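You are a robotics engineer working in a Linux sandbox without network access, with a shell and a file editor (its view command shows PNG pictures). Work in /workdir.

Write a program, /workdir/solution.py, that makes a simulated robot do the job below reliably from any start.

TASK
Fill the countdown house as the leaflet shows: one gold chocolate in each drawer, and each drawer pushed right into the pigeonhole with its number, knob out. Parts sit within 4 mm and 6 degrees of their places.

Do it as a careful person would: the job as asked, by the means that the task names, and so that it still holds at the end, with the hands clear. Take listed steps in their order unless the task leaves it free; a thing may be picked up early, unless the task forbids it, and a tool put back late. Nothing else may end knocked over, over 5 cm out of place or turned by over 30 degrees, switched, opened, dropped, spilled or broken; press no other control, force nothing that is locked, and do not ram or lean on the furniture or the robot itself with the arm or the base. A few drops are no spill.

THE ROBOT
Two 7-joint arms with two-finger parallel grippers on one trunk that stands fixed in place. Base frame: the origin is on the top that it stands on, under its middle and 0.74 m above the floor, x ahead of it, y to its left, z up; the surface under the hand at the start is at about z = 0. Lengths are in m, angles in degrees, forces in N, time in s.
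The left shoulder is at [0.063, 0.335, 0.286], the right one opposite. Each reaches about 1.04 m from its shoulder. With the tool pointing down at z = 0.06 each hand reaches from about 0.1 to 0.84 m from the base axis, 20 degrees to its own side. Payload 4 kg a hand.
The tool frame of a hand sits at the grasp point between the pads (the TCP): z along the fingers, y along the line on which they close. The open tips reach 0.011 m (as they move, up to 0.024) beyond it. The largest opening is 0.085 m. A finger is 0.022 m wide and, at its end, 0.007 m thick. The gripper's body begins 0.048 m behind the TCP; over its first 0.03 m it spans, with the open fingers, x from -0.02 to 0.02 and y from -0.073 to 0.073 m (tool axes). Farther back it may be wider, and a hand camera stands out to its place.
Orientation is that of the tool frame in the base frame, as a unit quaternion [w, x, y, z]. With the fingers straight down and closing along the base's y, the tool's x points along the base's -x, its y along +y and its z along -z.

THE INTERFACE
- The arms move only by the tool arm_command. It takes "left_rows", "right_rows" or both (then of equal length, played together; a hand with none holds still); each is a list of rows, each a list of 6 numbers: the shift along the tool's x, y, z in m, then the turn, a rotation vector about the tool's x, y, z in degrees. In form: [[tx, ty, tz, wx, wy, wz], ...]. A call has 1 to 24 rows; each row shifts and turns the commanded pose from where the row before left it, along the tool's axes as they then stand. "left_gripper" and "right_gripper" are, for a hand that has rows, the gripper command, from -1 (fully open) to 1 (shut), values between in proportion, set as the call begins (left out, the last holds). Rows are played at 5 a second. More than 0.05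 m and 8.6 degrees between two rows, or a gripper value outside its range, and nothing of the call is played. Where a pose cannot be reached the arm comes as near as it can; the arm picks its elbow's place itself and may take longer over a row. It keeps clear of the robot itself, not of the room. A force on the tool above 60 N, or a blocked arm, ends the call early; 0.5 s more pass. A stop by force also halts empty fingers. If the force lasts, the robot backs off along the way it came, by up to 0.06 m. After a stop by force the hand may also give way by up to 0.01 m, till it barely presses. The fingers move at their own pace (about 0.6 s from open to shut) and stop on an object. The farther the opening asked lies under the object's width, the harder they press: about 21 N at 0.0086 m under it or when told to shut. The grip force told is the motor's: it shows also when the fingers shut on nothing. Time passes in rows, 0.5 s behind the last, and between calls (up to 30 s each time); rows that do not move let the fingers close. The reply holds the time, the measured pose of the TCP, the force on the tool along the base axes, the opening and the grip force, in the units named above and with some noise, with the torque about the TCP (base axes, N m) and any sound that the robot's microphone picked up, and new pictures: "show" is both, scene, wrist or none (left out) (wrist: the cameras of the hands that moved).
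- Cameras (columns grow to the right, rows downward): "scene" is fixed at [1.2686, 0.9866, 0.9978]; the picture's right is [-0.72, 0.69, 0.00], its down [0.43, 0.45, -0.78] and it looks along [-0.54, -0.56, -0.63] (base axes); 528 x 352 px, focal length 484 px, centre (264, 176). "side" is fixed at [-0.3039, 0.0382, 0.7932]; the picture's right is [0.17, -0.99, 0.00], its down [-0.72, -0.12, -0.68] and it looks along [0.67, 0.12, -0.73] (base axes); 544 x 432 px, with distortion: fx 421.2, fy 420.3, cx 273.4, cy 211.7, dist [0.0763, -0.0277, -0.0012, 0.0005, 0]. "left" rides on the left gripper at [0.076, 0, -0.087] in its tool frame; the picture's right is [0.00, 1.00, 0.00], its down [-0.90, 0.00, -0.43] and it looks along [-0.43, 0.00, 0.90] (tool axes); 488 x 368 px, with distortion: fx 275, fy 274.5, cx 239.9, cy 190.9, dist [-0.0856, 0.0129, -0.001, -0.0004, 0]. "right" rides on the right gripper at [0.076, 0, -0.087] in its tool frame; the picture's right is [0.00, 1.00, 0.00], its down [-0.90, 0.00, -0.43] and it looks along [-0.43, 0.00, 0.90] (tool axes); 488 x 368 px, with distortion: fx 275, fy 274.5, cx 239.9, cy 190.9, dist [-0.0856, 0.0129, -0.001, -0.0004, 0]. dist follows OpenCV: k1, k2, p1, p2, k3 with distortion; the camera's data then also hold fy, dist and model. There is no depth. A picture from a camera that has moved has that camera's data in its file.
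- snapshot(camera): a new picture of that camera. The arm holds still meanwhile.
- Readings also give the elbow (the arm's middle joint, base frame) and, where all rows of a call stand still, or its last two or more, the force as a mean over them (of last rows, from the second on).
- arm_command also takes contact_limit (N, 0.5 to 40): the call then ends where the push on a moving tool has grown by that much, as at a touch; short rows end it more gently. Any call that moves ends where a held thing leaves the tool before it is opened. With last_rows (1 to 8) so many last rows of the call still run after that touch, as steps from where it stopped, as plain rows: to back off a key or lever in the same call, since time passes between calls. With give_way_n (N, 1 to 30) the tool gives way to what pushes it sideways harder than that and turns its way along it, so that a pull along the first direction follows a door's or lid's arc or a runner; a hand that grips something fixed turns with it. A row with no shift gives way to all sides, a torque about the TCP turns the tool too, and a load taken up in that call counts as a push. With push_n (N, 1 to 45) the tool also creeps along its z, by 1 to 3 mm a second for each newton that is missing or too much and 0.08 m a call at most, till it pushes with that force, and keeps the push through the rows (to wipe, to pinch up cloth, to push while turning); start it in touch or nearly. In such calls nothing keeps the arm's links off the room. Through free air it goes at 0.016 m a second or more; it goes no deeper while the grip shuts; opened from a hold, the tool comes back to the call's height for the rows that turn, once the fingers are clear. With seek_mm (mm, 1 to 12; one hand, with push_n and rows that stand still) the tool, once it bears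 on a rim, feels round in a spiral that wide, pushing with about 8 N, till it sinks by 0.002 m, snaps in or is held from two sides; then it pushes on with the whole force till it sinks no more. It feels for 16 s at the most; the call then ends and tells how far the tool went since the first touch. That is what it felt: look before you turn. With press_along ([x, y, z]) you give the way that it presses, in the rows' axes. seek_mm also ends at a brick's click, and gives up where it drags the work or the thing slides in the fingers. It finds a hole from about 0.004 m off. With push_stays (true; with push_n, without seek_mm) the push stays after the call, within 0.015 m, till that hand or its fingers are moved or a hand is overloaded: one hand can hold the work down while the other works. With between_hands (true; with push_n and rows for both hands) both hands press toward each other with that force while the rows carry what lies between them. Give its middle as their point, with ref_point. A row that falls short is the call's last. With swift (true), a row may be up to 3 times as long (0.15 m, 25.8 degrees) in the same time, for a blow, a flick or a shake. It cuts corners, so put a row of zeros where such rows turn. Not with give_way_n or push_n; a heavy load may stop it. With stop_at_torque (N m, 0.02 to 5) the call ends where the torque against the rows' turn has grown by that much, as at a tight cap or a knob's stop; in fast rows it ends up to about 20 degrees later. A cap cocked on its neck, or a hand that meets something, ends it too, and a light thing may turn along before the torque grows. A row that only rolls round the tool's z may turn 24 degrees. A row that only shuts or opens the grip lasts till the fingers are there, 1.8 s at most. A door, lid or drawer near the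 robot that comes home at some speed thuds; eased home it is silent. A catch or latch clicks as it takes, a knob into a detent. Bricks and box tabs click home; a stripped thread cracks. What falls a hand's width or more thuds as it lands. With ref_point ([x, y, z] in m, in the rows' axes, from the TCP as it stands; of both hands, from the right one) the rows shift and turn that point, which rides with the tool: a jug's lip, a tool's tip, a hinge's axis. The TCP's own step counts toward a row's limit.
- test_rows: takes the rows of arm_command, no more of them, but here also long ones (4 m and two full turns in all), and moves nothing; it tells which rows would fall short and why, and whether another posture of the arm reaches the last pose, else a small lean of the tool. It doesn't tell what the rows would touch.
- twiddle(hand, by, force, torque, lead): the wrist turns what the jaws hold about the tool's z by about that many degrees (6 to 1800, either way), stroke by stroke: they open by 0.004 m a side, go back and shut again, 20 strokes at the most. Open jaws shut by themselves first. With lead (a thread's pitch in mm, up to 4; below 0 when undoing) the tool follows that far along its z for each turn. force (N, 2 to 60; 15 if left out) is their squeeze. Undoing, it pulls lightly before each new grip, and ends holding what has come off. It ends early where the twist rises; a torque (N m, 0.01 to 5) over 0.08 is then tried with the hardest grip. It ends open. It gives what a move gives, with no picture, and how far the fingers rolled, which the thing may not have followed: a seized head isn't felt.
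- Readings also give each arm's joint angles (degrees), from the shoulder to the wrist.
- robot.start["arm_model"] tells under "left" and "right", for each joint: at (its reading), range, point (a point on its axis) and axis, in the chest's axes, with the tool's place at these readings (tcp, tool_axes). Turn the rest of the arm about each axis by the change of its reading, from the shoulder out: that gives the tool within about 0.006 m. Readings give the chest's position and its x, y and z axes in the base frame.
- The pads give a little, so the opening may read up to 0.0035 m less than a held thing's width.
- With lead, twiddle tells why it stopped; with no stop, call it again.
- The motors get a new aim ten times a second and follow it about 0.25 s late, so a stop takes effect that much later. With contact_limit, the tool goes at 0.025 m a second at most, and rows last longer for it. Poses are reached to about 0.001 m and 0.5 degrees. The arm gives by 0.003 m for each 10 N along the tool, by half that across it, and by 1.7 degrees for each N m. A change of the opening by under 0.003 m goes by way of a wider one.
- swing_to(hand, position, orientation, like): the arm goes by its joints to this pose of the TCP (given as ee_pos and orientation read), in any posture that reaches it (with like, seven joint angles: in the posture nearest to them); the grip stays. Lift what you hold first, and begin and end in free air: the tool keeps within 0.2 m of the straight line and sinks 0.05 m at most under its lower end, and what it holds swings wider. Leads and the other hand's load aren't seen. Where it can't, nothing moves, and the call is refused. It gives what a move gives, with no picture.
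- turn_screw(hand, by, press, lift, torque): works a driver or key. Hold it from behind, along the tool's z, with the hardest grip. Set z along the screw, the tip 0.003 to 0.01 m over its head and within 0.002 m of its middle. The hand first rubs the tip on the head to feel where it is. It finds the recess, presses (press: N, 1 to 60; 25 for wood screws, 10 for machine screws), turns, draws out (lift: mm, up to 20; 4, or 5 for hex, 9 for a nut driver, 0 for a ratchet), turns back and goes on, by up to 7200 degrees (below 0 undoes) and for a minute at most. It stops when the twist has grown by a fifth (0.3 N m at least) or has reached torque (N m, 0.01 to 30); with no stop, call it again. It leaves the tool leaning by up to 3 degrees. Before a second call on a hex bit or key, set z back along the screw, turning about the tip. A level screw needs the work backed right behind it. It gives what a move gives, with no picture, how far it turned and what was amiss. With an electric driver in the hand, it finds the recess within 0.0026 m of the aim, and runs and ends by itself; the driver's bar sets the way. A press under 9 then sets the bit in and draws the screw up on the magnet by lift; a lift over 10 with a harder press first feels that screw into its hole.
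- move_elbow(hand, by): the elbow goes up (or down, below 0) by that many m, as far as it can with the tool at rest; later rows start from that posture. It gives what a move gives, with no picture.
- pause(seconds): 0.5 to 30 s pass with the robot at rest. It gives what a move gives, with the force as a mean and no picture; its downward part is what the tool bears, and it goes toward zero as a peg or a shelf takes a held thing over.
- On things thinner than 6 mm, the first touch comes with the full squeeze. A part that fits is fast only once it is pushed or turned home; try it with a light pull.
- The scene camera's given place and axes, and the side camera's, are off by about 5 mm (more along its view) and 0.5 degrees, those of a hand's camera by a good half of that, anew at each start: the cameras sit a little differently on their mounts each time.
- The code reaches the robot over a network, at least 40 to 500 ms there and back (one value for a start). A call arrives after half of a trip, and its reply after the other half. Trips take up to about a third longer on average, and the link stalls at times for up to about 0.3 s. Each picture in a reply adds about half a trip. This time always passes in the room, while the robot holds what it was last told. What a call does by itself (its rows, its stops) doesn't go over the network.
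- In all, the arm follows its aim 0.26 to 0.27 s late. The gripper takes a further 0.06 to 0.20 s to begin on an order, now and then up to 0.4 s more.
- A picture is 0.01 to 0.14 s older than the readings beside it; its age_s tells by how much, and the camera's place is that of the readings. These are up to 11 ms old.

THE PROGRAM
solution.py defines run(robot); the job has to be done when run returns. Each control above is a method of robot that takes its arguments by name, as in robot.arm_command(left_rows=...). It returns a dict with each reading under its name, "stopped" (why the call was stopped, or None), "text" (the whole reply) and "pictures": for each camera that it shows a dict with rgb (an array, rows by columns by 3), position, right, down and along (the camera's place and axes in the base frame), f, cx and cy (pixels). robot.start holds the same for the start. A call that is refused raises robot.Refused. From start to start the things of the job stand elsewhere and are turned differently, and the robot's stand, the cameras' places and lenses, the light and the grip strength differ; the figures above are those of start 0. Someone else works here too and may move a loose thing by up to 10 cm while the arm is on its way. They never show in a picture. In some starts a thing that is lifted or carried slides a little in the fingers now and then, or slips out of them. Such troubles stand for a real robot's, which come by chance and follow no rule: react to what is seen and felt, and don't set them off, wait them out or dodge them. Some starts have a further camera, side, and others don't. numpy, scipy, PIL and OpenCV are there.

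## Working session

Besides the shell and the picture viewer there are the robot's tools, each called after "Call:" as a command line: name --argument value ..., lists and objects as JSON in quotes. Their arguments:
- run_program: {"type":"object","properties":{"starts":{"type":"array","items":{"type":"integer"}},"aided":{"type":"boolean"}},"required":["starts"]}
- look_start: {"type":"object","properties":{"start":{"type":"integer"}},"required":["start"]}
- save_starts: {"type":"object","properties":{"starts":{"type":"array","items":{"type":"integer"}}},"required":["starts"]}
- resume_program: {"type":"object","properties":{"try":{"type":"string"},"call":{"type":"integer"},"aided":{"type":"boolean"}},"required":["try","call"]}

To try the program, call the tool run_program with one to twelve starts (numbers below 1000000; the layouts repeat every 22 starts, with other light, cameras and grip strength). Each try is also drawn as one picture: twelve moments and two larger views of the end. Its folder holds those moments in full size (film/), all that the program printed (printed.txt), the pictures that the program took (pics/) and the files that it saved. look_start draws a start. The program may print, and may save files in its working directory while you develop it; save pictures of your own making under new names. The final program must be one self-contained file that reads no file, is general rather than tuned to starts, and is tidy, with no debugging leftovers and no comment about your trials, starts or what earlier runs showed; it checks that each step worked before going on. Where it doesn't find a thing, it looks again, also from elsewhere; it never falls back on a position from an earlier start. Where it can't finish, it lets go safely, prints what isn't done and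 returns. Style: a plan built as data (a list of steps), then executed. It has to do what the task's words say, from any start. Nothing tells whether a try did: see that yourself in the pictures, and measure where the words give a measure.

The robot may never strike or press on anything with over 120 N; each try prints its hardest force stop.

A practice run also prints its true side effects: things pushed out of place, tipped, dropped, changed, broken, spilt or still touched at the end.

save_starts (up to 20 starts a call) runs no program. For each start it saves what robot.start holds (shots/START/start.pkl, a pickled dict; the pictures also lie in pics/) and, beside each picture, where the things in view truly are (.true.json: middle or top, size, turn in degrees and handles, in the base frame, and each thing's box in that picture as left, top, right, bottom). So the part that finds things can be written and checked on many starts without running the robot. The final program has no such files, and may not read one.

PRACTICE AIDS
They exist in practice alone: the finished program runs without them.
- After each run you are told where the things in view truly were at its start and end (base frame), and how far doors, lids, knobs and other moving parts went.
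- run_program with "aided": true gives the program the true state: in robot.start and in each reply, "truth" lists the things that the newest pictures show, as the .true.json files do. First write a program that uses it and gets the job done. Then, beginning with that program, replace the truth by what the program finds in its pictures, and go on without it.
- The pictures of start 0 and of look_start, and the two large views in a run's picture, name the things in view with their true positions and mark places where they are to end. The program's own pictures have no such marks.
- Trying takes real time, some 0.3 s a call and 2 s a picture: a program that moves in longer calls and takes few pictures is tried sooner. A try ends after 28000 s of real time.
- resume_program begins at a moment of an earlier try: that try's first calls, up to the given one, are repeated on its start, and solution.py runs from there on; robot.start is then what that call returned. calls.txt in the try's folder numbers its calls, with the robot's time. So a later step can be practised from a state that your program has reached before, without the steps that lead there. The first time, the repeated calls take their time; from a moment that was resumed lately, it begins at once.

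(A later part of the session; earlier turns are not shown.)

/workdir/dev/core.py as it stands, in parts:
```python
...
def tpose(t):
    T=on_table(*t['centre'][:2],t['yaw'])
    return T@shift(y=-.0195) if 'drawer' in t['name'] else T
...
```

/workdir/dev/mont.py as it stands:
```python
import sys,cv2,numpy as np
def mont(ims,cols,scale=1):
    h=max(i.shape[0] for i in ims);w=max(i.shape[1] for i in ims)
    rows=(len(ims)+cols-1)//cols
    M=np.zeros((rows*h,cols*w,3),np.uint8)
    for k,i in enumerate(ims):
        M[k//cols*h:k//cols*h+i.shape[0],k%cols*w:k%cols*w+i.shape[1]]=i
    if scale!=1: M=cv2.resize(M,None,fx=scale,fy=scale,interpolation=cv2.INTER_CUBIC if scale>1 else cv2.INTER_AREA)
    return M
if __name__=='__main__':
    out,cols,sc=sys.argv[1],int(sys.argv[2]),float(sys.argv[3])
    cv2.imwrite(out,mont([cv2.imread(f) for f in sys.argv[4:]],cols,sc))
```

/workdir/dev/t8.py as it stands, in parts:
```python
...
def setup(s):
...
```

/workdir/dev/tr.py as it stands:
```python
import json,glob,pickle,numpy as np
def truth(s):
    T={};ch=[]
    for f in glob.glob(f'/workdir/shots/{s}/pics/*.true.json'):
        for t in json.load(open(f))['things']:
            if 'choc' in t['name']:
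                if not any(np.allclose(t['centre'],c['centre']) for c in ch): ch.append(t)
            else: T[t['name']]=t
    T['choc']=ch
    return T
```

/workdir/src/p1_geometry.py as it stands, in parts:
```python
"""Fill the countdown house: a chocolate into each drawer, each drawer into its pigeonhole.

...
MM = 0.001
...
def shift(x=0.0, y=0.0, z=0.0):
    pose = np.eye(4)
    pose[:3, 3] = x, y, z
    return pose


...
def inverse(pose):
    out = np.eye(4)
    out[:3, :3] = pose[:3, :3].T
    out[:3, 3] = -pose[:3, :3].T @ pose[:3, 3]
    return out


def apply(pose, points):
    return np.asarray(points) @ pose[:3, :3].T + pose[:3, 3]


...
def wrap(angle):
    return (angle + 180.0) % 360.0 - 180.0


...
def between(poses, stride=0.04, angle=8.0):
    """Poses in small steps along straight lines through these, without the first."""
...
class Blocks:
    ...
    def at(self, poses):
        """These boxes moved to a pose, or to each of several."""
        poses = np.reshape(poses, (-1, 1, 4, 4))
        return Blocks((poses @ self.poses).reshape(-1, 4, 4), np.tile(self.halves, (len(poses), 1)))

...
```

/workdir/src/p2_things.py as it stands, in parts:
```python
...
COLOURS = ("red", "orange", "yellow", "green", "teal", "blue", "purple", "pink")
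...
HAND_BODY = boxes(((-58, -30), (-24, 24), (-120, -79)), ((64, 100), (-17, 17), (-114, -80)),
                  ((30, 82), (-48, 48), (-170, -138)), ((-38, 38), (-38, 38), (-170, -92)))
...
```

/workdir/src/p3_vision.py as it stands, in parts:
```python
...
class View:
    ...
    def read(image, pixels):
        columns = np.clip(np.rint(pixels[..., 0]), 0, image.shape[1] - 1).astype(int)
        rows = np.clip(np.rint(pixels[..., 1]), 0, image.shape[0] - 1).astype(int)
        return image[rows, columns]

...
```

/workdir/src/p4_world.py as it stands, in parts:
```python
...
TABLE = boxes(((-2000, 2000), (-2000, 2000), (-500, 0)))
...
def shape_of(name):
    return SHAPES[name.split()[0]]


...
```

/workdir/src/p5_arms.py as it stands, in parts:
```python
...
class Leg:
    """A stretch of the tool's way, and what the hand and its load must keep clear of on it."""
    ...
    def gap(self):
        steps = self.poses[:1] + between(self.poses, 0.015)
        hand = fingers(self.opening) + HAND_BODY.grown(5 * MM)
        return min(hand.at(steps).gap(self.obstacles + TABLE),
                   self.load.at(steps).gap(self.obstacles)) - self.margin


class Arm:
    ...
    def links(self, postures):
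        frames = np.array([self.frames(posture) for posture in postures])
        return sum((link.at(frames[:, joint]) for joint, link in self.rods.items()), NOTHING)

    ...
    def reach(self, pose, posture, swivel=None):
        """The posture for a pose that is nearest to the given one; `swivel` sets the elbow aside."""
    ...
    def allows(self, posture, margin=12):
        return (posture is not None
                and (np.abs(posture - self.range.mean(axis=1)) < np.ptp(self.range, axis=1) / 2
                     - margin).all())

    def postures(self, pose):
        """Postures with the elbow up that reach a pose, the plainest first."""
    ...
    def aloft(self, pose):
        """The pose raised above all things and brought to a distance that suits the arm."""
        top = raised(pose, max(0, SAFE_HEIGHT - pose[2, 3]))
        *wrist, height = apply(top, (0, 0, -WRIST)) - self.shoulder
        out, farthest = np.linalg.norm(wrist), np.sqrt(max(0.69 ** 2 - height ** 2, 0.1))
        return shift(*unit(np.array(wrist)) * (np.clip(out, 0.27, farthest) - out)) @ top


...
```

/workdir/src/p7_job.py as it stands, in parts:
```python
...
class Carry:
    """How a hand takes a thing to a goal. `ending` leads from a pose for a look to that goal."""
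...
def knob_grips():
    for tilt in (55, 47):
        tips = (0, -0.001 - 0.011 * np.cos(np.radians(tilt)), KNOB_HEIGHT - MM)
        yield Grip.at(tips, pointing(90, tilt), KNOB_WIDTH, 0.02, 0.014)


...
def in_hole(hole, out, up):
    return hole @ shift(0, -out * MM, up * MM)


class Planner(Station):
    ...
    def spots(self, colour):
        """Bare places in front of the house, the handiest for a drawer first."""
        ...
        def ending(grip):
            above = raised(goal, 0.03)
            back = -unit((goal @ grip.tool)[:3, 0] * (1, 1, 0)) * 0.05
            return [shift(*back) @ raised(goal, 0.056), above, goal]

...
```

```bash
cd /workdir; cat src/p6_station.py src/p7_job.py
```

```text
# ---------------------------------------------------------------- the robot at its table

class Station:
    """The two hands and what they know: looking around, and getting to places safely."""

    def __init__(self, robot):
        self.robot, self.world = robot, World()
        reading = dict(robot.start)
        self.hands = [Hand(robot, reading, side) for side in HANDS]

    def other(self, hand):
        return self.hands[hand is self.hands[0]]

    def fixtures(self, hand):
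        """What a hand must avoid besides the things: the robot itself and the room behind them."""
        idle = self.other(hand).arm
        blocks = MAST + hand.arm.column + idle.column + idle.body(idle.parked)
        facing = [pose[:3, 1] for name, pose in self.world.poses.items()
                  if name in ("house", "leaflet")]
        if facing:
            back = unit(np.sum(facing, axis=0))
            limit = max(arm.shoulder @ back for arm in (hand.arm, idle)) + 0.16
            frame = shift(*back * limit) @ turn(z=np.degrees(np.arctan2(back[1], back[0])))
            blocks += boxes(((0, 500), (-1500, 1500), (0, 1500)), frame=frame)
        return blocks

    def room(self, hand, *spared):
        return self.world.solids(*spared) + self.fixtures(hand)

    def posture_through(self, hand, legs, room):
        """A posture at the first pose of these legs from which the arm gets through all of them."""
        poses = [pose for leg in legs for pose in leg.poses]
        return next((posture for posture in hand.arm.postures(poses[0])
                     if hand.arm.follow(poses, posture, room)), None)

    def robot_blocks(self, *spared):
        return sum((hand.arm.column + (NOTHING if hand in spared else hand.arm.body(hand.posture))
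                    for hand in self.hands), MAST)

    def rise(self, hand):
        if hand.pose[2, 3] < SAFE_HEIGHT - 0.01:
            hand.move(raised(hand.pose, 0.03), hand.arm.aloft(hand.pose))

    def park(self, hand):
        if apart(hand.pose, hand.arm.park)[0] > 0.01:
            self.rise(hand)
            hand.swing(hand.arm.park, hand.arm.parked)

    def swing(self, hand, pose, posture):
        self.park(self.other(hand))
        self.rise(hand)
        hand.swing(pose, posture)

    def look(self, hand, held=None, load=NOTHING):
        view = hand.view()
        view.hiders = self.robot_blocks(hand) + load
        self.world.observe(view, view.hiders, held)
        return view

    def visit(self, hand, poses):
        """Take a picture from the first of these poses that the hand can get to."""
        room = self.room(hand)
        for pose in poses:
            top = hand.arm.aloft(pose) if pose[2, 3] < SAFE_HEIGHT else pose
            leg = Leg([top, pose], hand.opening, room, 0.025)
            posture = self.posture_through(hand, [leg], room) if leg.gap() >= 0 else None
            if posture is not None:
                self.swing(hand, top, posture)
                if top is not pose:
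                    hand.move(pose)
                return self.look(hand)
        return None

    def look_at(self, target, distance=0.45, aside=0):
        """Look down on a place with the nearer hand."""
        for hand in sorted(self.hands, key=lambda hand: np.linalg.norm(hand.arm.shoulder - target)):
            x, y, _ = target - hand.arm.shoulder
            ahead = np.degrees(np.arctan2(y, x)) + aside
            view = self.visit(hand, (looking(target, ahead + angle, tilt, distance)
                                     for angle in (0, 40, -40) for tilt in (12, 25, 0, -15, 38)))
            if view:
                return view
        return None

    def calibrate(self, hand):
        """Find where a hand's camera sits, from pictures of the same things from all round."""
        house, seen = self.world.poses["house"], []
        target = apply(house, (0, -0.1, 0.05))
        outward = (target - hand.arm.shoulder) * (1, 1, 0)
        target = target - unit(outward) * max(np.linalg.norm(outward) - 0.46, 0)
        for azimuth in yaw_of(house) + np.array([90, 0, 270, 180]):
            view = self.visit(hand, (looking(target, azimuth + angle, tilt, 0.36)
                                     for angle in (0, 25, -25, 45) for tilt in (15, 30, 0)))
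            for name, pose in self.world.poses.items() if view else ():
                hiders = view.hiders + self.world.solids(name)
                if name in COLOURS + ("house",) and Find(view, SHAPES[name], pose, hiders).share > 0.5:
                    find = find_again(view, name, pose, hiders)
                    if find.holds(0.65, 0.5):
                        seen.append((view, name, find.pose, hiders))
        if len({id(view) for view, *_ in seen}) < 2:
            raise Setback(f"too little was seen to calibrate the {hand.side} camera")
        hand.mount = calibrate(seen)


# ---------------------------------------------------------------- carrying things

@dataclass
class Grip:
    """A hold on a thing: the tool's pose in the thing's frame, and the opening there."""

    tool: np.ndarray
    width: float
    play: float             # how much wider the fingers come
    squeeze: float          # how much narrower they are told to shut
    cost: float = 0.0

    @classmethod
    def at(cls, tips, attitude, width, *rest):
        return cls(shift(*tips) @ attitude @ shift(z=-fingertip(width)), width, *rest)

    def approach(self, pose):
        """The tool's poses on its way to a thing: to look, close by, and round it."""
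        grasp = pose @ self.tool
        hover = grasp @ shift(z=-0.062)
        return [raised(hover, max(0, 0.092 - hover[2, 3])), grasp @ shift(z=-0.028), grasp]


@dataclass
class Carry:
    """How a hand takes a thing to a goal. `ending` leads from a pose for a look to that goal."""

    hand: Hand
    name: str
    grip: Grip
    ending: list
    height: float = 0.0
    posture: np.ndarray = None

    def way(self, start):
        lead = self.ending[0]
        return [raised(start, self.height), raised(lead, max(0, self.height - lead[2, 3])), lead]


CARRY_HEIGHTS = (0.02, 0.056, 0.1, 0.16, 0.28)
CHOCOLATE_PLACE = shift(*DRAWER_MIDDLE[:2], DRAWER_FLOOR)


def knob_grips():
    for tilt in (55, 47):
        tips = (0, -0.001 - 0.011 * np.cos(np.radians(tilt)), KNOB_HEIGHT - MM)
        yield Grip.at(tips, pointing(90, tilt), KNOB_WIDTH, 0.02, 0.014)


def drawer_grips():
    """Holds from above: across the drawer, along it, or on one of its walls."""
    holds = [((0, y, 20), 90, DRAWER_WIDTH, abs(y - 28) / 10) for y in (28, 18, 39)]
    holds += [((0, 28.5, 26), 0, DRAWER_LENGTH, 1.5), ((0, 55.5, 25), 0, 0.003, 5)]
    holds += [((x, 28.5, 25), 90, 0.003, 4) for x in (-23.5, 23.5)]
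    for (tips, azimuth, width, cost), flip, tilt in itertools.product(
            holds, (0, 180), (0, 18, -18, 33, -33)):
        yield Grip.at(np.multiply(tips, MM), pointing(azimuth + flip, tilt), width, 0.011, 0.009,
                      cost + abs(tilt) / 15)


def chocolate_grip(azimuth, tilt):
    return Grip.at((0, 0, 0.006), pointing(azimuth, tilt), 2 * CHOCOLATE.RADIUS, 0.016, 0.006)


def in_hole(hole, out, up):
    return hole @ shift(0, -out * MM, up * MM)


class Planner(Station):
    """Chooses hands, holds and ways, by trying them out on the models."""

    def rehearse(self, carry, start=None, extra=NOTHING):
        """The carry with a height and a posture that do for all of it, or None."""
        hand, grip, blocks = carry.hand, carry.grip, shape_of(carry.name).blocks
        start = self.world.poses[carry.name] if start is None else start
        room, load = self.room(hand, carry.name) + extra, blocks.at(inverse(grip.tool))
        approach, retreat = grip.approach(start), grip.approach(carry.ending[-1])[::-1]
        taking = [Leg([hand.arm.aloft(approach[0]), approach[0]], grip.width + grip.play, room, 0.008),
                  Leg(approach, grip.width + grip.play, room)]
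        leaving = [Leg([pose @ grip.tool for pose in carry.ending], grip.width, room, MM),
                   Leg(retreat + [hand.arm.aloft(retreat[-1])], grip.width + 0.004, room, MM)]
        if min(leg.gap() for leg in taking + leaving) < 0:
            return None
        for height in CARRY_HEIGHTS:
            way = [pose @ grip.tool for pose in replace(carry, height=height).way(start)]
            moving = [Leg([approach[-1], way[0]], grip.width, room, -0.5 * MM, load),
                      Leg(way, grip.width, room, 0.007, load)]
            if min(leg.gap() for leg in moving) >= 0:
                posture = self.posture_through(hand, taking + moving + leaving, room)
                if posture is not None:
                    return replace(carry, height=height, posture=posture)
                break
        return None

    def first(self, carries, start=None, extra=NOTHING):
        return next(filter(None, (self.rehearse(carry, start, extra) for carry in carries)), None)

    def hands_for(self, pose):
        return sorted(self.hands, key=lambda hand: np.linalg.norm(hand.arm.shoulder - pose[:3, 3]))

    def plan_slide(self, colour, start):
        hole = self.world.hole(colour)
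        ending = [in_hole(hole, 70, 3.5), in_hole(hole, 0, 1.5)]
        return self.first((Carry(hand, colour, grip, ending) for grip in knob_grips()
                           for hand in self.hands_for(in_hole(hole, 350, 0))), start)

    def release(self, drawer, grip, yaw):
        """The way that takes a held chocolate as deep into a drawer as the fingers can go."""
        place = shift(*apply(drawer @ CHOCOLATE_PLACE, (0, 0, 0))) @ turn(z=yaw)
        walls = SHAPES["red"].blocks.at(drawer)
        height = next(height for height in np.arange(0.004, 0.06, MM) if fingers(
            grip.width + 0.004).at(raised(place, height) @ grip.tool).gap(walls) > 1.2 * MM)
        back = -unit((place @ grip.tool)[:3, 0] * (1, 1, 0)) * 0.04
        above = raised(place, 0.053)
        return [shift(*back) @ above, above, raised(place, height)]

    def plan_fill(self, colour, drawer):
        world, carries = self.world, []
        for name, tilt, spin, side in itertools.product(
                world.chocolates(), (0, 14, -14, 26, -26), (0, 40, -40, 80, -80, 120, -120), (0, 180)):
            cost = abs(tilt) / 4 + abs(spin) / 40 + 8 * apart(world.poses[name], drawer)[0]
            carries.append((cost, name, yaw_of(drawer) + side - spin, tilt, spin))
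        extra = SHAPES[colour].blocks.at(drawer)
        spot = world.poses.pop(colour)
        try:
            for _, name, azimuth, tilt, spin in sorted(carries):
                grip = chocolate_grip(azimuth, tilt)
                for hand in self.hands_for(world.poses[name]):
                    if next(hand.arm.postures(world.poses[name] @ grip.tool), None) is not None:
                        carry = Carry(hand, name, grip, self.release(drawer, grip, spin))
                        if carry := self.rehearse(carry, extra=extra):
                            return carry
        finally:
            world.poses[colour] = spot
        return None

    def suits(self, colour, pose):
        """Whether a drawer that stands so can be filled and slid in from there."""
        return (upright(pose) and apart(pose, self.world.hole(colour))[0] < 0.3
                and self.plan_slide(colour, pose)
                and (colour in self.world.filled or self.plan_fill(colour, pose)))

    def spots(self, colour):
        """Bare places in front of the house, the handiest for a drawer first."""
        house, hole = self.world.poses["house"], pigeonhole(colour)
        places = grid(range(-300, 301, 30), range(-170, -380, -20), (0,))
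        others = self.world.solids(colour)
        for place in sorted(places, key=lambda place: np.linalg.norm(place[:2] - (hole[0, 3], -0.2))):
            pose = house @ shift(*place)
            if (self.world.is_bare(grid(range(-45, 46, 10), range(-70, 76, 10), (0,), pose))
                    and SHAPES[colour].blocks.at(pose).gap(others) > 0.025):
                yield pose

    def plan_fetch(self, colour, goal):
        start, others = self.world.poses[colour], self.world.solids(colour)

        def cost(grip):
            gap = Leg(grip.approach(start)[1:], grip.width + grip.play, others).gap()
            return grip.cost + max(0, 0.005 - gap) / MM

        def ending(grip):
            above = raised(goal, 0.03)
            back = -unit((goal @ grip.tool)[:3, 0] * (1, 1, 0)) * 0.05
            return [shift(*back) @ raised(goal, 0.056), above, goal]

        return self.first(Carry(hand, colour, grip, ending(grip))
                          for grip in sorted(drawer_grips(), key=cost)
                          for hand in self.hands_for(start))


# ---------------------------------------------------------------- the steps

SEARCH_PLACES = [(0.35, 0.0), (0.6, -0.25), (0.6, 0.2), (0.2, 0.2), (0.35, -0.4), (0.4, 0.4)]


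class Job(Planner):
    """Each step is a method that acts and checks, or raises Setback."""

    def __init__(self, robot):
        super().__init__(robot)
        self.staged, self.surveyed = {}, False

    def look_round(self):
        for camera in self.robot.start["pictures"]:
            if camera not in HANDS:
                self.world.observe(View(self.robot.snapshot(camera=camera)["pictures"][camera]),
                                   self.robot_blocks())

    def seek(self, what, found):
        """Look from one place after another till `found` says so."""
        for aside, place in itertools.product((0, 60), SEARCH_PLACES):
            if found():
                return
            self.look_at(np.r_[place, 0], aside=aside)
        if not found():
            raise Setback(f"{what} can't be found")

    def locate(self, name):
        poses, blur = self.world.poses, self.world.blur
        if name in poses and blur[name] > 3 * MM:
            self.look_at(poses[name][:3, 3])
        self.seek(name, lambda: name in poses)

    def survey(self):
        world = self.world
        for hand in self.hands:
            self.park(hand)
        self.look_round()
        self.seek("the house or the leaflet", lambda: {"house", "leaflet"} <= set(world.poses))
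        for hand in self.hands[::-1]:
            if hand.mount is None:
                self.calibrate(hand)
        for name in COLOURS:
            self.locate(name)
        self.surveyed = True

    def take(self, carry):
        """Go to a thing, look, grip and lift it."""
        hand, name, grip, world = carry.hand, carry.name, carry.grip, self.world
        opening = grip.width + grip.play
        self.swing(hand, hand.arm.aloft(grip.approach(world.poses[name])[0]), carry.posture)
        for _ in range(3):
            last = world.poses[name]
            hand.move(grip.approach(last)[0], opening=opening)
            self.look(hand)
            distance, angle = apart(last, world.poses.get(name, TABLE.poses[0]))
            if distance > 0.02 or angle > 10:
                raise Setback(f"{name} is no longer where it was")
            if distance < 0.004:
                break
        start = world.poses[name]
        _, near, grasp = grip.approach(start)
        if Leg([hand.pose, near, grasp], opening, self.room(hand, name), 0.5 * MM).gap() < 0:
            raise Setback(f"the fingers have no room at {name}")
        hand.trail = [hand.pose, near]
        hand.move(near, grasp, touch=4)
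        hand.grip(grip.width - grip.squeeze)
        if not -0.004 < hand.opening - grip.width < 0.003:
            raise Setback(f"the grip on {name} failed")
        world.forget(name)
        hand.move(carry.way(start)[0] @ grip.tool, stride=0.02)
        return start

    def held(self, carry, tool):
        """Look at the thing in the hand; the tool's pose in its frame, and the view."""
        hand, shape = carry.hand, shape_of(carry.name)
        expected = hand.pose @ inverse(tool)
        view = self.look(hand, carry.name, shape.blocks.at(expected).grown(0.004))
        find = find_held(view, shape, expected, hand.pose)
        if not find.holds(0.6, 0.25):
            raise Setback(f"{carry.name} isn't seen in the fingers")
        return inverse(find.pose) @ hand.pose, view

    def convey(self, carry):
        """Take a thing to the pose for the look at its goal; the hold on it and the view there."""
        start = self.take(carry)
        carry.hand.move(*[pose @ carry.grip.tool for pose in carry.way(start)[1:]], stride=0.025)
        return self.held(carry, carry.grip.tool)

    def leave(self, carry, opening):
        """Let go, draw back and look."""
        hand = carry.hand
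        hand.grip(opening)
        hand.move(*carry.grip.approach(hand.pose @ inverse(carry.grip.tool))[1::-1], stride=0.02)
        return self.look(hand)

    def bring(self, colour):
        """See that a drawer stands upright before the house, with room to work at it."""
        world = self.world
        self.locate(colour)
        if not self.suits(colour, world.poses[colour]):
            goals = itertools.islice((pose for pose in self.spots(colour) if self.suits(colour, pose)), 4)
            carry = next(filter(None, (self.plan_fetch(colour, goal) for goal in goals)), None)
            if carry is None:
                raise Setback(f"there is no way to fetch the {colour} drawer")
            tool, _ = self.convey(carry)
            carry.hand.move(carry.ending[1] @ tool, raised(carry.ending[2], 0.006) @ tool, stride=0.02)
            carry.hand.glide([raised(carry.ending[2], -0.001) @ tool], 0.002, touch=2)
            world.note(colour, carry.ending[2], 2 * MM)
            self.leave(carry, carry.grip.width + 0.008)
            if colour not in world.poses or not self.suits(colour, world.poses[colour]):
                raise Setback(f"the {colour} drawer doesn't stand as it should")
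        self.staged[colour] = world.poses[colour]

    def fill(self, colour):
        world = self.world
        self.seek("a chocolate", world.chocolates)
        carry = self.plan_fill(colour, world.poses[colour])
        if carry is None:
            raise Setback(f"no chocolate can be brought to the {colour} drawer")
        drawer = world.poses[colour]
        tool, view = self.convey(carry)
        ending = [world.poses[colour] @ inverse(drawer) @ pose for pose in carry.ending]
        carry.hand.move(ending[1] @ tool)
        carry.hand.glide([ending[2] @ tool], 0.004, touch=2)
        view = self.leave(carry, carry.grip.width + 0.004)
        world.filled[colour] = CHOCOLATE_PLACE

    def slide_in(self, colour):
        world = self.world
        carry = self.plan_slide(colour, world.poses[colour])
        if carry is None:
            raise Setback(f"the {colour} drawer can't be taken to its pigeonhole")
        hand = carry.hand
        tool, view = self.convey(carry)
        for _ in range(3):
            house = refine(view, SHAPES["house"], world.poses["house"], view.hiders, FREE)
            hole = house @ pigeonhole(colour)
            distance, angle = apart(hand.pose, in_hole(hole, 64, 3.5) @ tool)
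            if distance < 0.0012 and angle < 0.6:
                break
            hand.move(in_hole(hole, 64, 3.5) @ tool)
            tool, view = self.held(carry, tool)
        hand.move(in_hole(hole, 50, 3.5) @ tool, stride=0.003, touch=3)
        hand.move(in_hole(hole, 20, 3) @ tool, in_hole(hole, 8, 1.5) @ tool, stride=0.005, touch=3)
        hand.glide([in_hole(hole, -10, 1.5) @ tool], 0.0015, touch=3)
        _log('depth', _six(hole, hand.pose @ inverse(tool)))
        world.housed.add(colour)
        self.leave(carry, KNOB_WIDTH + 0.012)
```

```bash
cd /workdir/dev; cat core.py debug.py t8.py ed.py show.py e4.py
```

```text
import glob as _g,pickle,time,sys
sys.path.insert(0,'/workdir/dev')
for _f in sorted(_g.glob('/workdir/src/p*.py')): exec(compile(open(_f).read(),_f,'exec'))
from mont import mont
from tr import truth
np.set_printoptions(suppress=True,linewidth=170,precision=2)
def L(run,k): return pickle.load(open(f'/workdir/runs/{run}/p{k:03d}.pkl','rb'))
def tpose(t):
    T=on_table(*t['centre'][:2],t['yaw'])
    return T@shift(y=-.0195) if 'drawer' in t['name'] else T
def draw(v,items,s=2):
    im=cv2.resize(v.image.astype(np.uint8)[...,::-1]*(0.6+0.4*v.clear[...,None]),None,fx=s,fy=s,interpolation=cv2.INTER_CUBIC).clip(0,255).astype(np.uint8)
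    for sh,T in items:
        P,W=sh.edges(apply(inverse(T),v.eye))
        for u in v.project(apply(T,P)): cv2.circle(im,tuple(((u+.5)*s-.5).round().astype(int)),1,(255,0,255),-1)
        for nm,P in sh.paints(apply(inverse(T),v.eye))[1:]:
            for u in v.project(apply(T,P)): cv2.circle(im,tuple(((u+.5)*s-.5).round().astype(int)),1,(255,255,0),-1)
    return im
def V(p,mount=None):
    m=mount if mount is not None else p.get('mount')
    return View(p,np.eye(4) if m is None else m,p['opening'])
def wdraw(v,poses,s=1.5,k=None):
    im=draw(v,[(shape_of(n),T) for n,T in poses.items()],s)
    if k is not None: cv2.putText(im,str(k),(8,24),0,0.8,(0,255,255),2)
    return im


# ---- development logging
import pickle as _pk, time as _tm
np.set_printoptions(suppress=True, linewidth=200, precision=1)
_N = [0]
def _six(a, b):
    return np.r_[(inverse(a) @ b)[:3, 3] * 1000, turn_between(a, b)]
def _log(*a):
    with open('log.txt', 'a') as f: print(*a, file=f)
_oldview = Hand.view
def _view(self):
    r = self.robot.snapshot(camera=self.side); p = r["pictures"][self.side]
    d = dict(p); d.update(cam=self.side, mount=self.mount, opening=self.opening, tool=self.pose, truth=r.get('truth'),
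                          world={k: v for k, v in _W[0].__dict__.items() if k != 'numbers'} if _W else None,
                          last={k: v for k, v in self.reading.items() if k not in ('pictures', 'arm_model', 'text')})
    _pk.dump(d, open(f'p{_N[0]:03d}.pkl', 'wb')); _log('  view', _N[0], self.side); _N[0] += 1
    _T[:] = r.get('truth') or []
    return View(p, np.eye(4) if self.mount is None else self.mount, self.opening)
Hand.view = _view
_W = []; _T = []; _C = [0]
_oldinit = World.__init__
def _init(self):
    _oldinit(self); _W[:] = [self]
World.__init__ = _init
_oldcall = Hand.call
def _call(self, control, **a):
    try:
        return _oldcall(self, control, **a)
    finally:
        r = self.reading
        _log(f"    {r['time_s']:.1f}s cpu {_tm.process_time():.0f}", self.side, 'swing' if 'like' in a else len(a[self.side + '_rows']), self.pose[:3, 3] * 1000, self.posture.round(),
             (self.posture - a['like']).round() if 'like' in a else '', 'open %.1f %.0fN' % (self.opening * 1000, r[self.side + '_grip_force']), r[self.side + '_force'], (r['stopped'] or '')[:90], [l for l in r.get('text', '').split('\n') if 'sound' in l or 'heard' in l] or '')
Hand.call = _call
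exec(open('/workdir/dev/core.py').read())
class R: pass
def setup(s):
    r=R();r.start=pickle.load(open(f'../shots/{s}/start.pkl','rb'));j=Job(r);w=j.world;T=truth(s)
    v=View(r.start['pictures']['scene']);w.observe(v);off=shift(*(tpose(T['red little drawer'])-w.poses['red'])[:3,3]);w.poses['leaflet']=off@w.poses['leaflet']
    ch=[off@w.poses.pop(n) for n in w.chocolates()]
    if len(ch)<8:
        C=np.array([t['centre'] for t in T['choc']]);print('   chocs',len(ch),len(C));ch=[shift(*c[:2],.004) for c in list(C)+[C[6]+C[3]-C[2]]]
    for n,t in T.items():
        if n!='choc': w.note(n.split()[0].replace('countdown','house'),tpose(t),0)
    for i,P in enumerate(ch): w.note(f'chocolate {i}',P,0)
    cells=np.argwhere(np.ones(CELLS));P=np.c_[cells*CELL+CORNER,np.zeros(len(cells))];C=np.array([c[:3,3] for c in ch])
    ty=min((90,135,180),key=lambda a:abs(wrap(a-yaw_of(w.poses['leaflet']))));n=turn(z=ty)[:3,1]
    D=np.array([w.poses[c][:3,3] for c in COLOURS])
    w.bare.flat[:]=(np.linalg.norm(P[:,None]-C,axis=2).min(1)>.055)&(P@n>(D@n).min()-.07)&(np.linalg.norm(P[:,None]-D,axis=2).min(1)>.0)
    return j
if __name__=='__main__':
  for s in map(int,sys.argv[1:]):
    j=setup(s);w=j.world;out=f'{s}:'
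    for c in COLOURS:
        t=time.process_time();out+=' | '
        if not j.suits(c,w.poses[c]):
            goals = itertools.islice((pose for pose in j.spots(c) if j.suits(c, pose)), 4)
            k = next(filter(None, (j.plan_fetch(c, goal) for goal in goals)), None)
            if k is None: out+='NOFETCH';w.forget(c);continue
            w.poses[c]=k.ending[-1];out+='F%s%.0f/%.0f/%.0f '%(k.hand.side[0],k.grip.width*1000,k.grip.cost,k.height*100)
        k=j.plan_fill(c,w.poses[c]);w.forget(k.name);out+='C%s%.0f/%.0f '%(k.hand.side[0],np.degrees(np.arccos(-k.grip.tool[2,2])),k.height*100)
        k=j.plan_slide(c,w.poses[c]);w.forget(c);w.housed.add(c);out+='S%s%.0f %.0fs'%(k.hand.side[0],np.degrees(np.arccos(-k.grip.tool[2,2])),time.process_time()-t)
    print(out,flush=True)
class Ed:
    def __init__(s,f): s.f='/workdir/src/'+f;s.s=open(s.f).read()
    def rep(s,a,b):
        assert s.s.count(a)==1,(a,s.s.count(a))
        s.s=s.s.replace(a,b);open(s.f,'w').write(s.s)
    def span(s,a,b,new):
        i=s.s.index(a);j=len(s.s) if b is None else s.s.index(b,i)
        s.s=s.s[:i]+new+s.s[j:];open(s.f,'w').write(s.s)
# show.py run cols scale k...: each picture with the world as it stood after it
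exec(open('/workdir/dev/core.py').read())
import os
run,cols,sc=sys.argv[1],int(sys.argv[2]),float(sys.argv[3]);ims=[]
for k in map(int,sys.argv[4:]):
    p=L(run,k);n=L(run,k+1) if os.path.exists(f'/workdir/runs/{run}/p{k+1:03d}.pkl') else p
    ims.append(wdraw(V(p),n['world']['poses'],sc,k))
cv2.imwrite('/workdir/dev/a.png',mont(ims,cols))

def run(robot):
    st = Station(robot)
    for c in ('scene', 'side'):
        if c in robot.start['pictures']: st.world.observe(View(robot.start['pictures'][c]))
    print(list(st.world.poses))
    for h in st.hands: st.park(h)
    for h in st.hands[::-1]:
        st.calibrate(h); print(h.side, _six(np.eye(4), h.mount).round(2).tolist())
    for t in ((0.65, -0.3, 0), (0.25, 0.15, 0), (0.65, 0.1, 0)):
        st.look_at(np.array(t))
    for n, p in st.world.poses.items():
        if n in COLOURS: p = p @ shift(y=0.0195)
        print(n, p[:3, 3] * 1000, round(yaw_of(p), 1), round(st.world.blur[n] * 1000, 1))
```

View /workdir/start0/pics/000_scene.png

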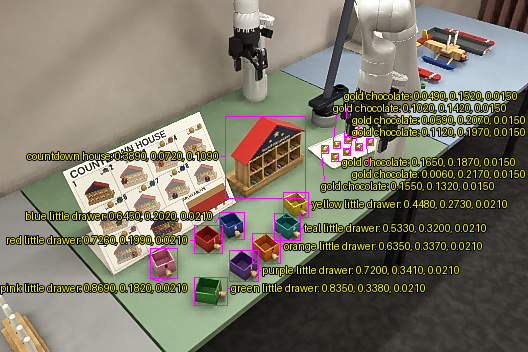

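```bash
cd /workdir/dev; export OMP_NUM_THREADS=1; cat > v1.py <<'E'
exec(open('/workdir/dev/core.py').read())
ims=[]
for s in (3,5,11,13,16,20):
    st=pickle.load(open(f'../shots/{s}/start.pkl','rb'))
    im=np.ascontiguousarray(np.asarray(st['pictures']['scene']['rgb'])[...,::-1]);im=cv2.resize(im,(660,440));cv2.putText(im,str(s),(8,24),0,0.8,(0,255,255),2);ims.append(im)
cv2.imwrite('a.png',mont(ims,3))
for s in range(22):
    T=truth(s);h=T['countdown house'];st=pickle.load(open(f'../shots/{s}/start.pkl','rb'))
    H=tpose(h)
    print(s,'house',np.array(h['centre'][:2]),round(h['yaw']),'| drawers rel',' '.join('(%d,%d,%d)'%(*((inverse(H)@tpose(T[c+' little drawer']))[:2,3]*1000),wrap(T[c+' little drawer']['yaw']-h['yaw'])) for c in COLOURS if c+' little drawer' in T), '| ch',apply(inverse(H),np.mean([t['centre'] for t in T['choc']],0))[:2]*1000)
E
python v1.py
```

```text
0 house [0.39 0.07] -180 | drawers rel (-335,-146,3) (-247,-284,-5) (-63,-220,-12) (-434,-281,35) (-144,-267,0) (-260,-149,-13) (-328,-288,6) (-484,-128,-14) | ch [ 296.43 -104.29]
1 house [ 0.22 -0.13] 128 | drawers rel (-355,-176,10) (-235,-332,4) (-95,-233,9) (-462,-359,3) (-192,-196,6) (-281,-192,-1) (-326,-348,-1) (-506,-227,-14) | ch [ 220.1  -212.75]
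2 house [ 0.25 -0.14] 126 | drawers rel (-388,-99,23) (-193,-327,14) (-30,-189,-22) (-399,-322,24) (-42,-304,30) (-274,-143,28) (-329,-277,-29) (-476,-122,35) | ch [ 257.12 -194.4 ]
3 house [ 0.25 -0.14] 149 | drawers rel (-355,-4,-13) (-315,-229,-24) (-109,-174,1) (-561,-22,-24) (-156,-276,-8) (-226,-220,-24) (-400,-186,-36) (-450,-43,-2) | ch [  95.89 -223.38]
4 house [ 0.27 -0.16] 147 | drawers rel (-234,-1,-14) (-268,-217,-15) (-75,-173,-1) (-485,-167,7) (-141,-268,-6) (-310,-87,-22) (-399,-218,-7) (-403,44,14) | ch [  82.9  -256.18]
5 house [ 0.22 -0.13] 153 | drawers rel (-372,86,7) (-381,-208,-25) (-218,-56,8) (-541,-135,-25) (-199,-260,-7) (-329,-95,-15) (-427,-24,-36) (-529,46,-41) | ch [  43.21 -271.71]
6 house [ 0.24 -0.15] 140 | drawers rel (-247,-34,36) (-265,-249,-11) (-156,-130,3) (-461,-259,-25) (-144,-284,-33) (-304,-142,-3) (-373,-268,-10) (-479,-5,-14) | ch [ 228.53 -242.57]
7 house [ 0.26 -0.15] 121 | drawers rel (-190,-96,33) (-179,-334,-4) (-66,-189,10) (-461,-296,-8) (-26,-310,18) (-245,-217,5) (-302,-371,11) (-355,-211,4) | ch [ 290.74 -154.36]
8 house [ 0.25 -0.15] 144 | drawers rel (-362,-96,25) (-309,-252,-3) (-129,-239,-20) (-458,-207,-14) (-112,-140,-1) (-241,-91,-14) (-379,-218,-7) (-519,-56,-41) | ch [ 166.22 -216.15]
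9 house [ 0.23 -0.14] 138 | drawers rel (-384,-69,3) (-276,-265,11) (-158,-149,11) (-453,-283,-4) (-66,-206,-10) (-253,-79,-13) (-356,-211,-4) (-526,-122,-6) | ch [ 119.17 -217.96]
10 house [ 0.21 -0.15] 157 | drawers rel (-416,-28,-42) (-369,-206,-19) (-292,60,-47) (-562,-116,-26) (-254,-180,-2) (-329,-50,-39) (-433,-163,-22) (-440,99,9) | ch [   8.42 -254.2 ]
11 house [ 0.23 -0.21] 109 | drawers rel (-344,-43,-19) (-322,-241,-14) (-174,-158,-1) (-485,-164,-2) (-225,-257,-35) (-243,-82,-10) (-409,-172,-29) (-414,-22,16) | ch [ 108.56 -242.86]
12 house [ 0.23 -0.12] 149 | drawers rel (-415,-52,-9) (-351,-183,-42) (-258,-105,-14) (-530,-157,-9) (-140,-212,-17) (-346,-73,-18) (-446,-173,1) (-511,-45,-9) | ch [  92.72 -260.28]
13 house [0.24 0.04] 69 | drawers rel (-281,-311,19) (-147,-399,26) (-86,-245,1) (-313,-463,6) (45,-317,-2) (-202,-296,-6) (-229,-414,23) (-368,-366,27) | ch [324.65  -0.24]
14 house [ 0.25 -0.12] 124 | drawers rel (-344,-202,14) (-224,-298,24) (-41,-240,41) (-383,-348,16) (-145,-321,10) (-248,-113,30) (-318,-300,9) (-435,-237,45) | ch [ 258.88 -133.26]
15 house [ 0.21 -0.13] 152 | drawers rel (-428,-34,-25) (-384,-201,-29) (-247,-99,-41) (-586,-6,-29) (-199,-253,-43) (-325,-30,-41) (-461,-147,-2) (-500,-19,-13) | ch [  66.22 -227.71]
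16 house [0.36 0.08] -173 | drawers rel (-378,-16,-23) (-290,-224,-8) (-103,-229,17) (-500,-230,-26) (-209,-149,-17) (-281,-52,3) (-407,-124,-6) (-489,-74,18) | ch [ 288.31 -129.96]
17 house [ 0.27 -0.18] 139 | drawers rel (-325,-145,8) (-246,-294,1) (-62,-152,3) (-406,-261,18) (-56,-294,-24) (-244,-156,-36) (-328,-276,-14) (-458,-72,17) | ch [ 242.49 -223.43]
18 house [ 0.27 -0.17] 133 | drawers rel (-316,-155,-6) (-215,-266,-19) (-63,-173,-3) (-440,-299,-40) (-77,-277,-12) (-219,-128,-17) (-335,-312,-17) (-399,-126,0) | ch [ 178.77 -163.97]
19 house [ 0.23 -0.11] 121 | drawers rel (-267,-107,24) (-211,-342,-3) (-59,-189,3) (-418,-374,4) (-123,-225,25) (-332,-204,12) (-329,-352,-7) (-387,-114,1) | ch [ 247.07 -172.95]
20 house [ 0.25 -0.13] 148 | drawers rel (-356,47,18) (-302,-205,-9) (-238,19,1) (-533,-158,-28) (-178,-218,14) (-297,-109,-10) (-382,-72,-2) (-498,-31,-4) | ch [ 103.51 -230.62]
21 house [ 0.23 -0.15] 142 | drawers rel (-377,-55,0) (-285,-284,3) (-162,-174,5) (-524,-234,-19) (-151,-289,19) (-247,-144,-18) (-352,-175,5) (-466,-38,8) | ch [ 162.61 -272.87]
```

View /workdir/dev/a.png

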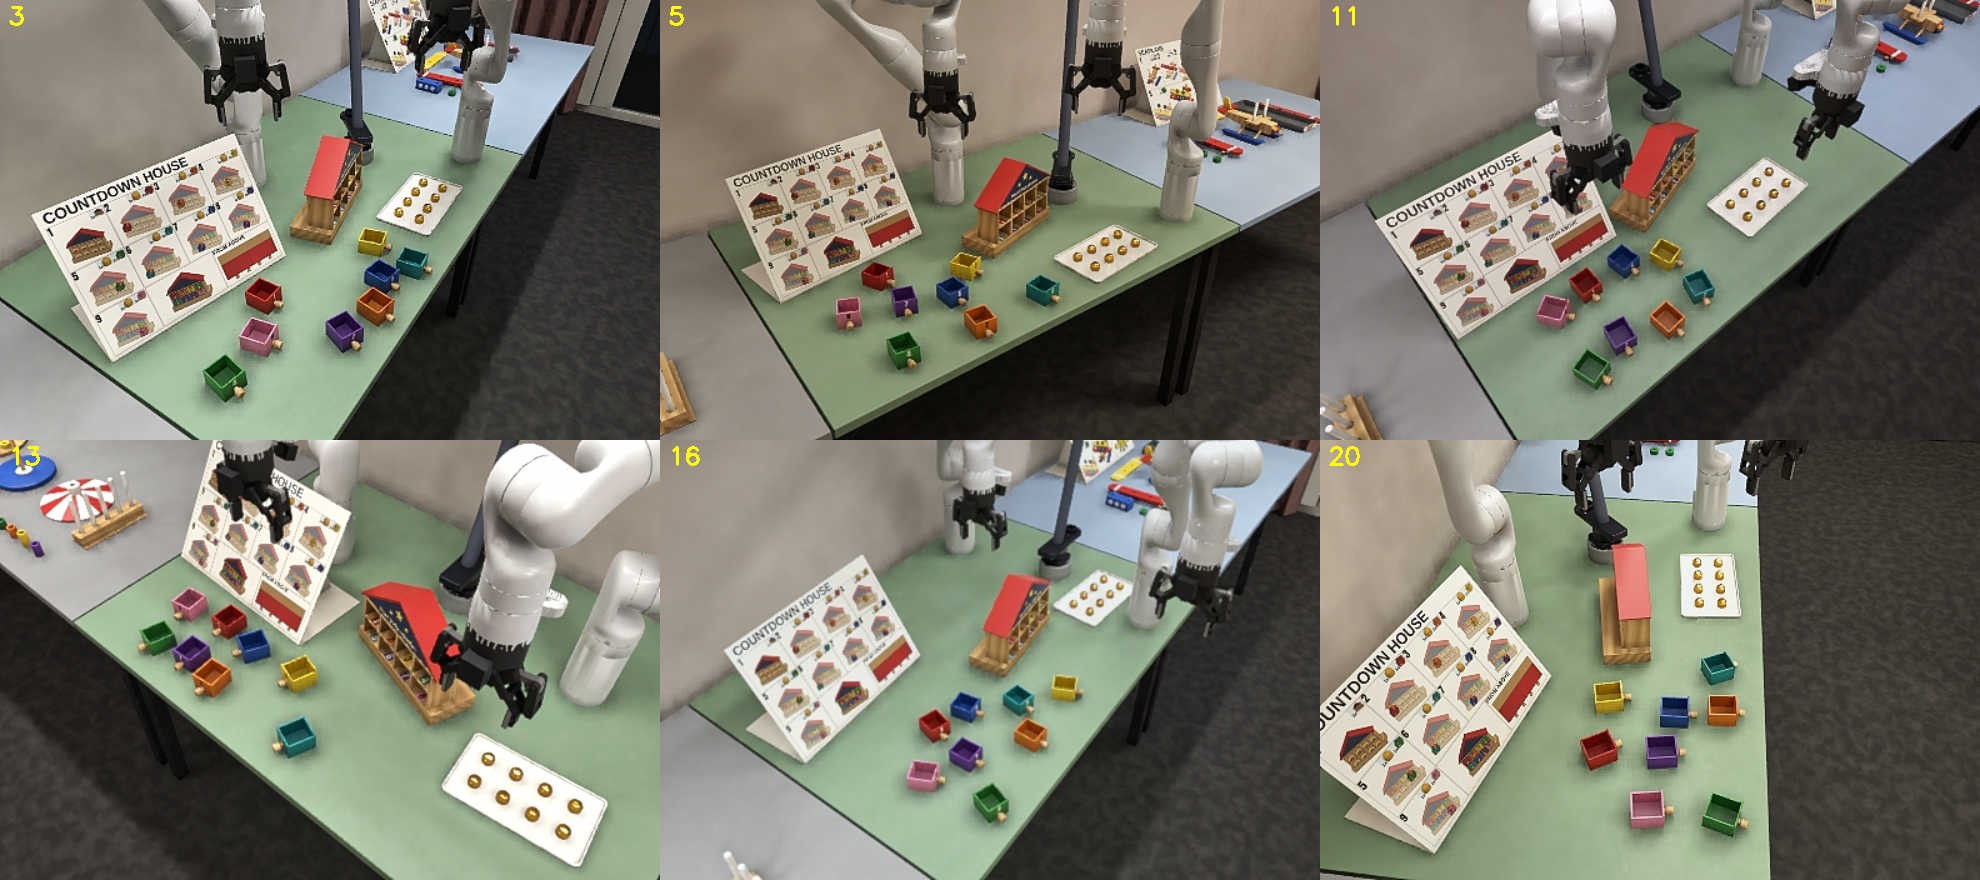

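```bash
cd /workdir/dev; export OMP_NUM_THREADS=1; cat > t9.py <<'E'
__name__='x'
exec(open('/workdir/dev/t8.py').read())
def why(j,carry,start):
    hand, grip, blocks = carry.hand, carry.grip, shape_of(carry.name).blocks
    room, load = j.room(hand, carry.name), blocks.at(inverse(grip.tool))
    approach, retreat = grip.approach(start), grip.approach(carry.ending[-1])[::-1]
    taking = [Leg([hand.arm.aloft(approach[0]), approach[0]], grip.width + grip.play, room, 0.008), Leg(approach, grip.width + grip.play, room)]
    leaving = [Leg([pose @ grip.tool for pose in carry.ending], grip.width, room, MM), Leg(retreat + [hand.arm.aloft(retreat[-1])], grip.width + 0.004, room, MM)]
    print(hand.side,'gaps',[round(l.gap()*1000,1) for l in taking+leaving],end=' ')
    for height in CARRY_HEIGHTS:
        way = [pose @ grip.tool for pose in replace(carry, height=height).way(start)]
        moving = [Leg([approach[-1], way[0]], grip.width, room, -0.5 * MM, load), Leg(way, grip.width, room, 0.007, load)]
        if min(l.gap() for l in moving)>=0: break
    print('h',height)
    poses=[p for l in taking+moving+leaving for p in l.poses];arm=hand.arm
    for po in arm.postures(poses[0]):
        path=[po];msg='ok';B=between(poses)
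        for i,p in enumerate(B):
            q=arm.reach(p,path[-1])
            if q is None: msg=f'unreach {i}/{len(B)}';break
            if not arm.allows(q): msg=f'range {i}/{len(B)} {q.round()}';break
            if np.abs(q-path[-1]).max()>25: msg=f'jump {i}/{len(B)} {q.round()}';break
            path.append(q)
        upper = arm.rods[2].at([inverse(f[6] @ arm.tool) @ f[2] for f in map(arm.frames, path)])
        print('    ',po.round(),msg,'links',round(arm.links(path).gap(room+TABLE)*1000),'upper',round(upper.gap(HAND_BODY)*1000))
for s in map(int,sys.argv[1:]):
    j=setup(s);w=j.world;c='red'
    S=list(itertools.islice(j.spots(c),40));print(s,'spots',[tuple(((inverse(w.poses['house'])@p)[:2,3]*1000).round().astype(int).tolist()) for p in S[:12]])
    if not S: continue
    hole=w.hole(c);ending=[in_hole(hole, 70, 3.5), in_hole(hole, 0, 1.5)]
    for hand in j.hands: why(j,Carry(hand,c,next(knob_grips()),ending),S[0])
E
python - <<'E'
s=open('t8.py').read()
s=s.replace("off=shift(*(tpose(T['red little drawer'])-w.poses['red'])[:3,3])","off=shift(*np.mean([(tpose(T[c+' little drawer'])-w.poses[c])[:3,3] for c in COLOURS if c in w.poses],0))")
s=s.replace("print('   chocs',len(ch),len(C));","")
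open('t8.py','w').write(s)
E
python t9.py 11 13 3 5
```

```text
11 spots [(-90, -210), (-90, -190), (-90, -170), (-90, -230), (-90, -250), (-90, -270), (-120, -270), (-90, -290), (-120, -290), (300, -350), (300, -370)]
left gaps [np.float64(22.0), np.float64(3.7), np.float64(6.9), np.float64(7.0)] h 0.02
right gaps [np.float64(22.0), np.float64(3.7), np.float64(6.9), np.float64(7.0)] h 0.02
13 spots [(0, -210), (0, -190), (0, -170), (30, -190), (30, -210), (30, -170), (60, -190), (60, -210), (-90, -350), (60, -170), (-60, -350), (90, -190)]
left gaps [np.float64(22.0), np.float64(-10.8), np.float64(6.9), np.float64(7.0)] h 0.28
right gaps [np.float64(22.0), np.float64(-10.8), np.float64(6.9), np.float64(7.0)] h 0.28
3 spots [(300, -190), (300, -210), (300, -170), (300, -230), (300, -250), (300, -270), (300, -290), (300, -310), (300, -330), (300, -350), (300, -370)]
left gaps [np.float64(-30.0), np.float64(-35.9), np.float64(6.9), np.float64(7.0)] h 0.28
     [-25.   3.  10. 124. -21. 105. 160.] range 0/47 [-25.   6.  10. 129. -21.  97. 164.] links 30 upper 26
     [-95.  11. -69. 122. -20. 100. 148.] range 2/47 [-79.  29. -60. 136. -12.  72. 142.] links 30 upper 30
     [-101.   21.  -85.  122.  -18.   95.  135.] range 2/47 [-84.  34. -69. 135.  -9.  70. 135.] links 30 upper 30
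     [ -24.    3.   10.  124.  159. -105.  -20.] range 1/47 [-25.  10.  10. 133. 159. -90. -13.] links 30 upper 18
     [ -95.   11.  -69.  122.  160. -100.  -32.] range 1/47 [-84.  22. -64. 131. 165. -81. -36.] links 30 upper 30
     [-101.   21.  -85.  122.  162.  -95.  -45.] range 0/47 [-95.  25. -79. 127. 165. -87. -45.] links 30 upper 30
right gaps [np.float64(-33.4), np.float64(-35.9), np.float64(6.9), np.float64(7.0)] h 0.28
5 spots [(-270, -190), (-270, -210), (240, -170), (270, -190), (270, -210), (270, -170), (270, -230), (240, -350), (270, -250), (270, -270), (270, -290), (240, -370)]
left gaps [np.float64(21.4), np.float64(-4.2), np.float64(6.9), np.float64(7.0)] h 0.02
     [ 11.  53.   2.  41. -55. 102. 103.] ok links 30 upper 30
     [ -0.  57. -38.  40. -24.  93.  93.] ok links 30 upper 30
     [  11.   53.    2.   41.  125. -102.  -77.] ok links 30 upper 30
     [ -0.  57. -38.  40. 156. -93. -87.] ok links 30 upper 30
right gaps [np.float64(21.4), np.float64(-4.2), np.float64(6.9), np.float64(7.0)] h 0.02
```

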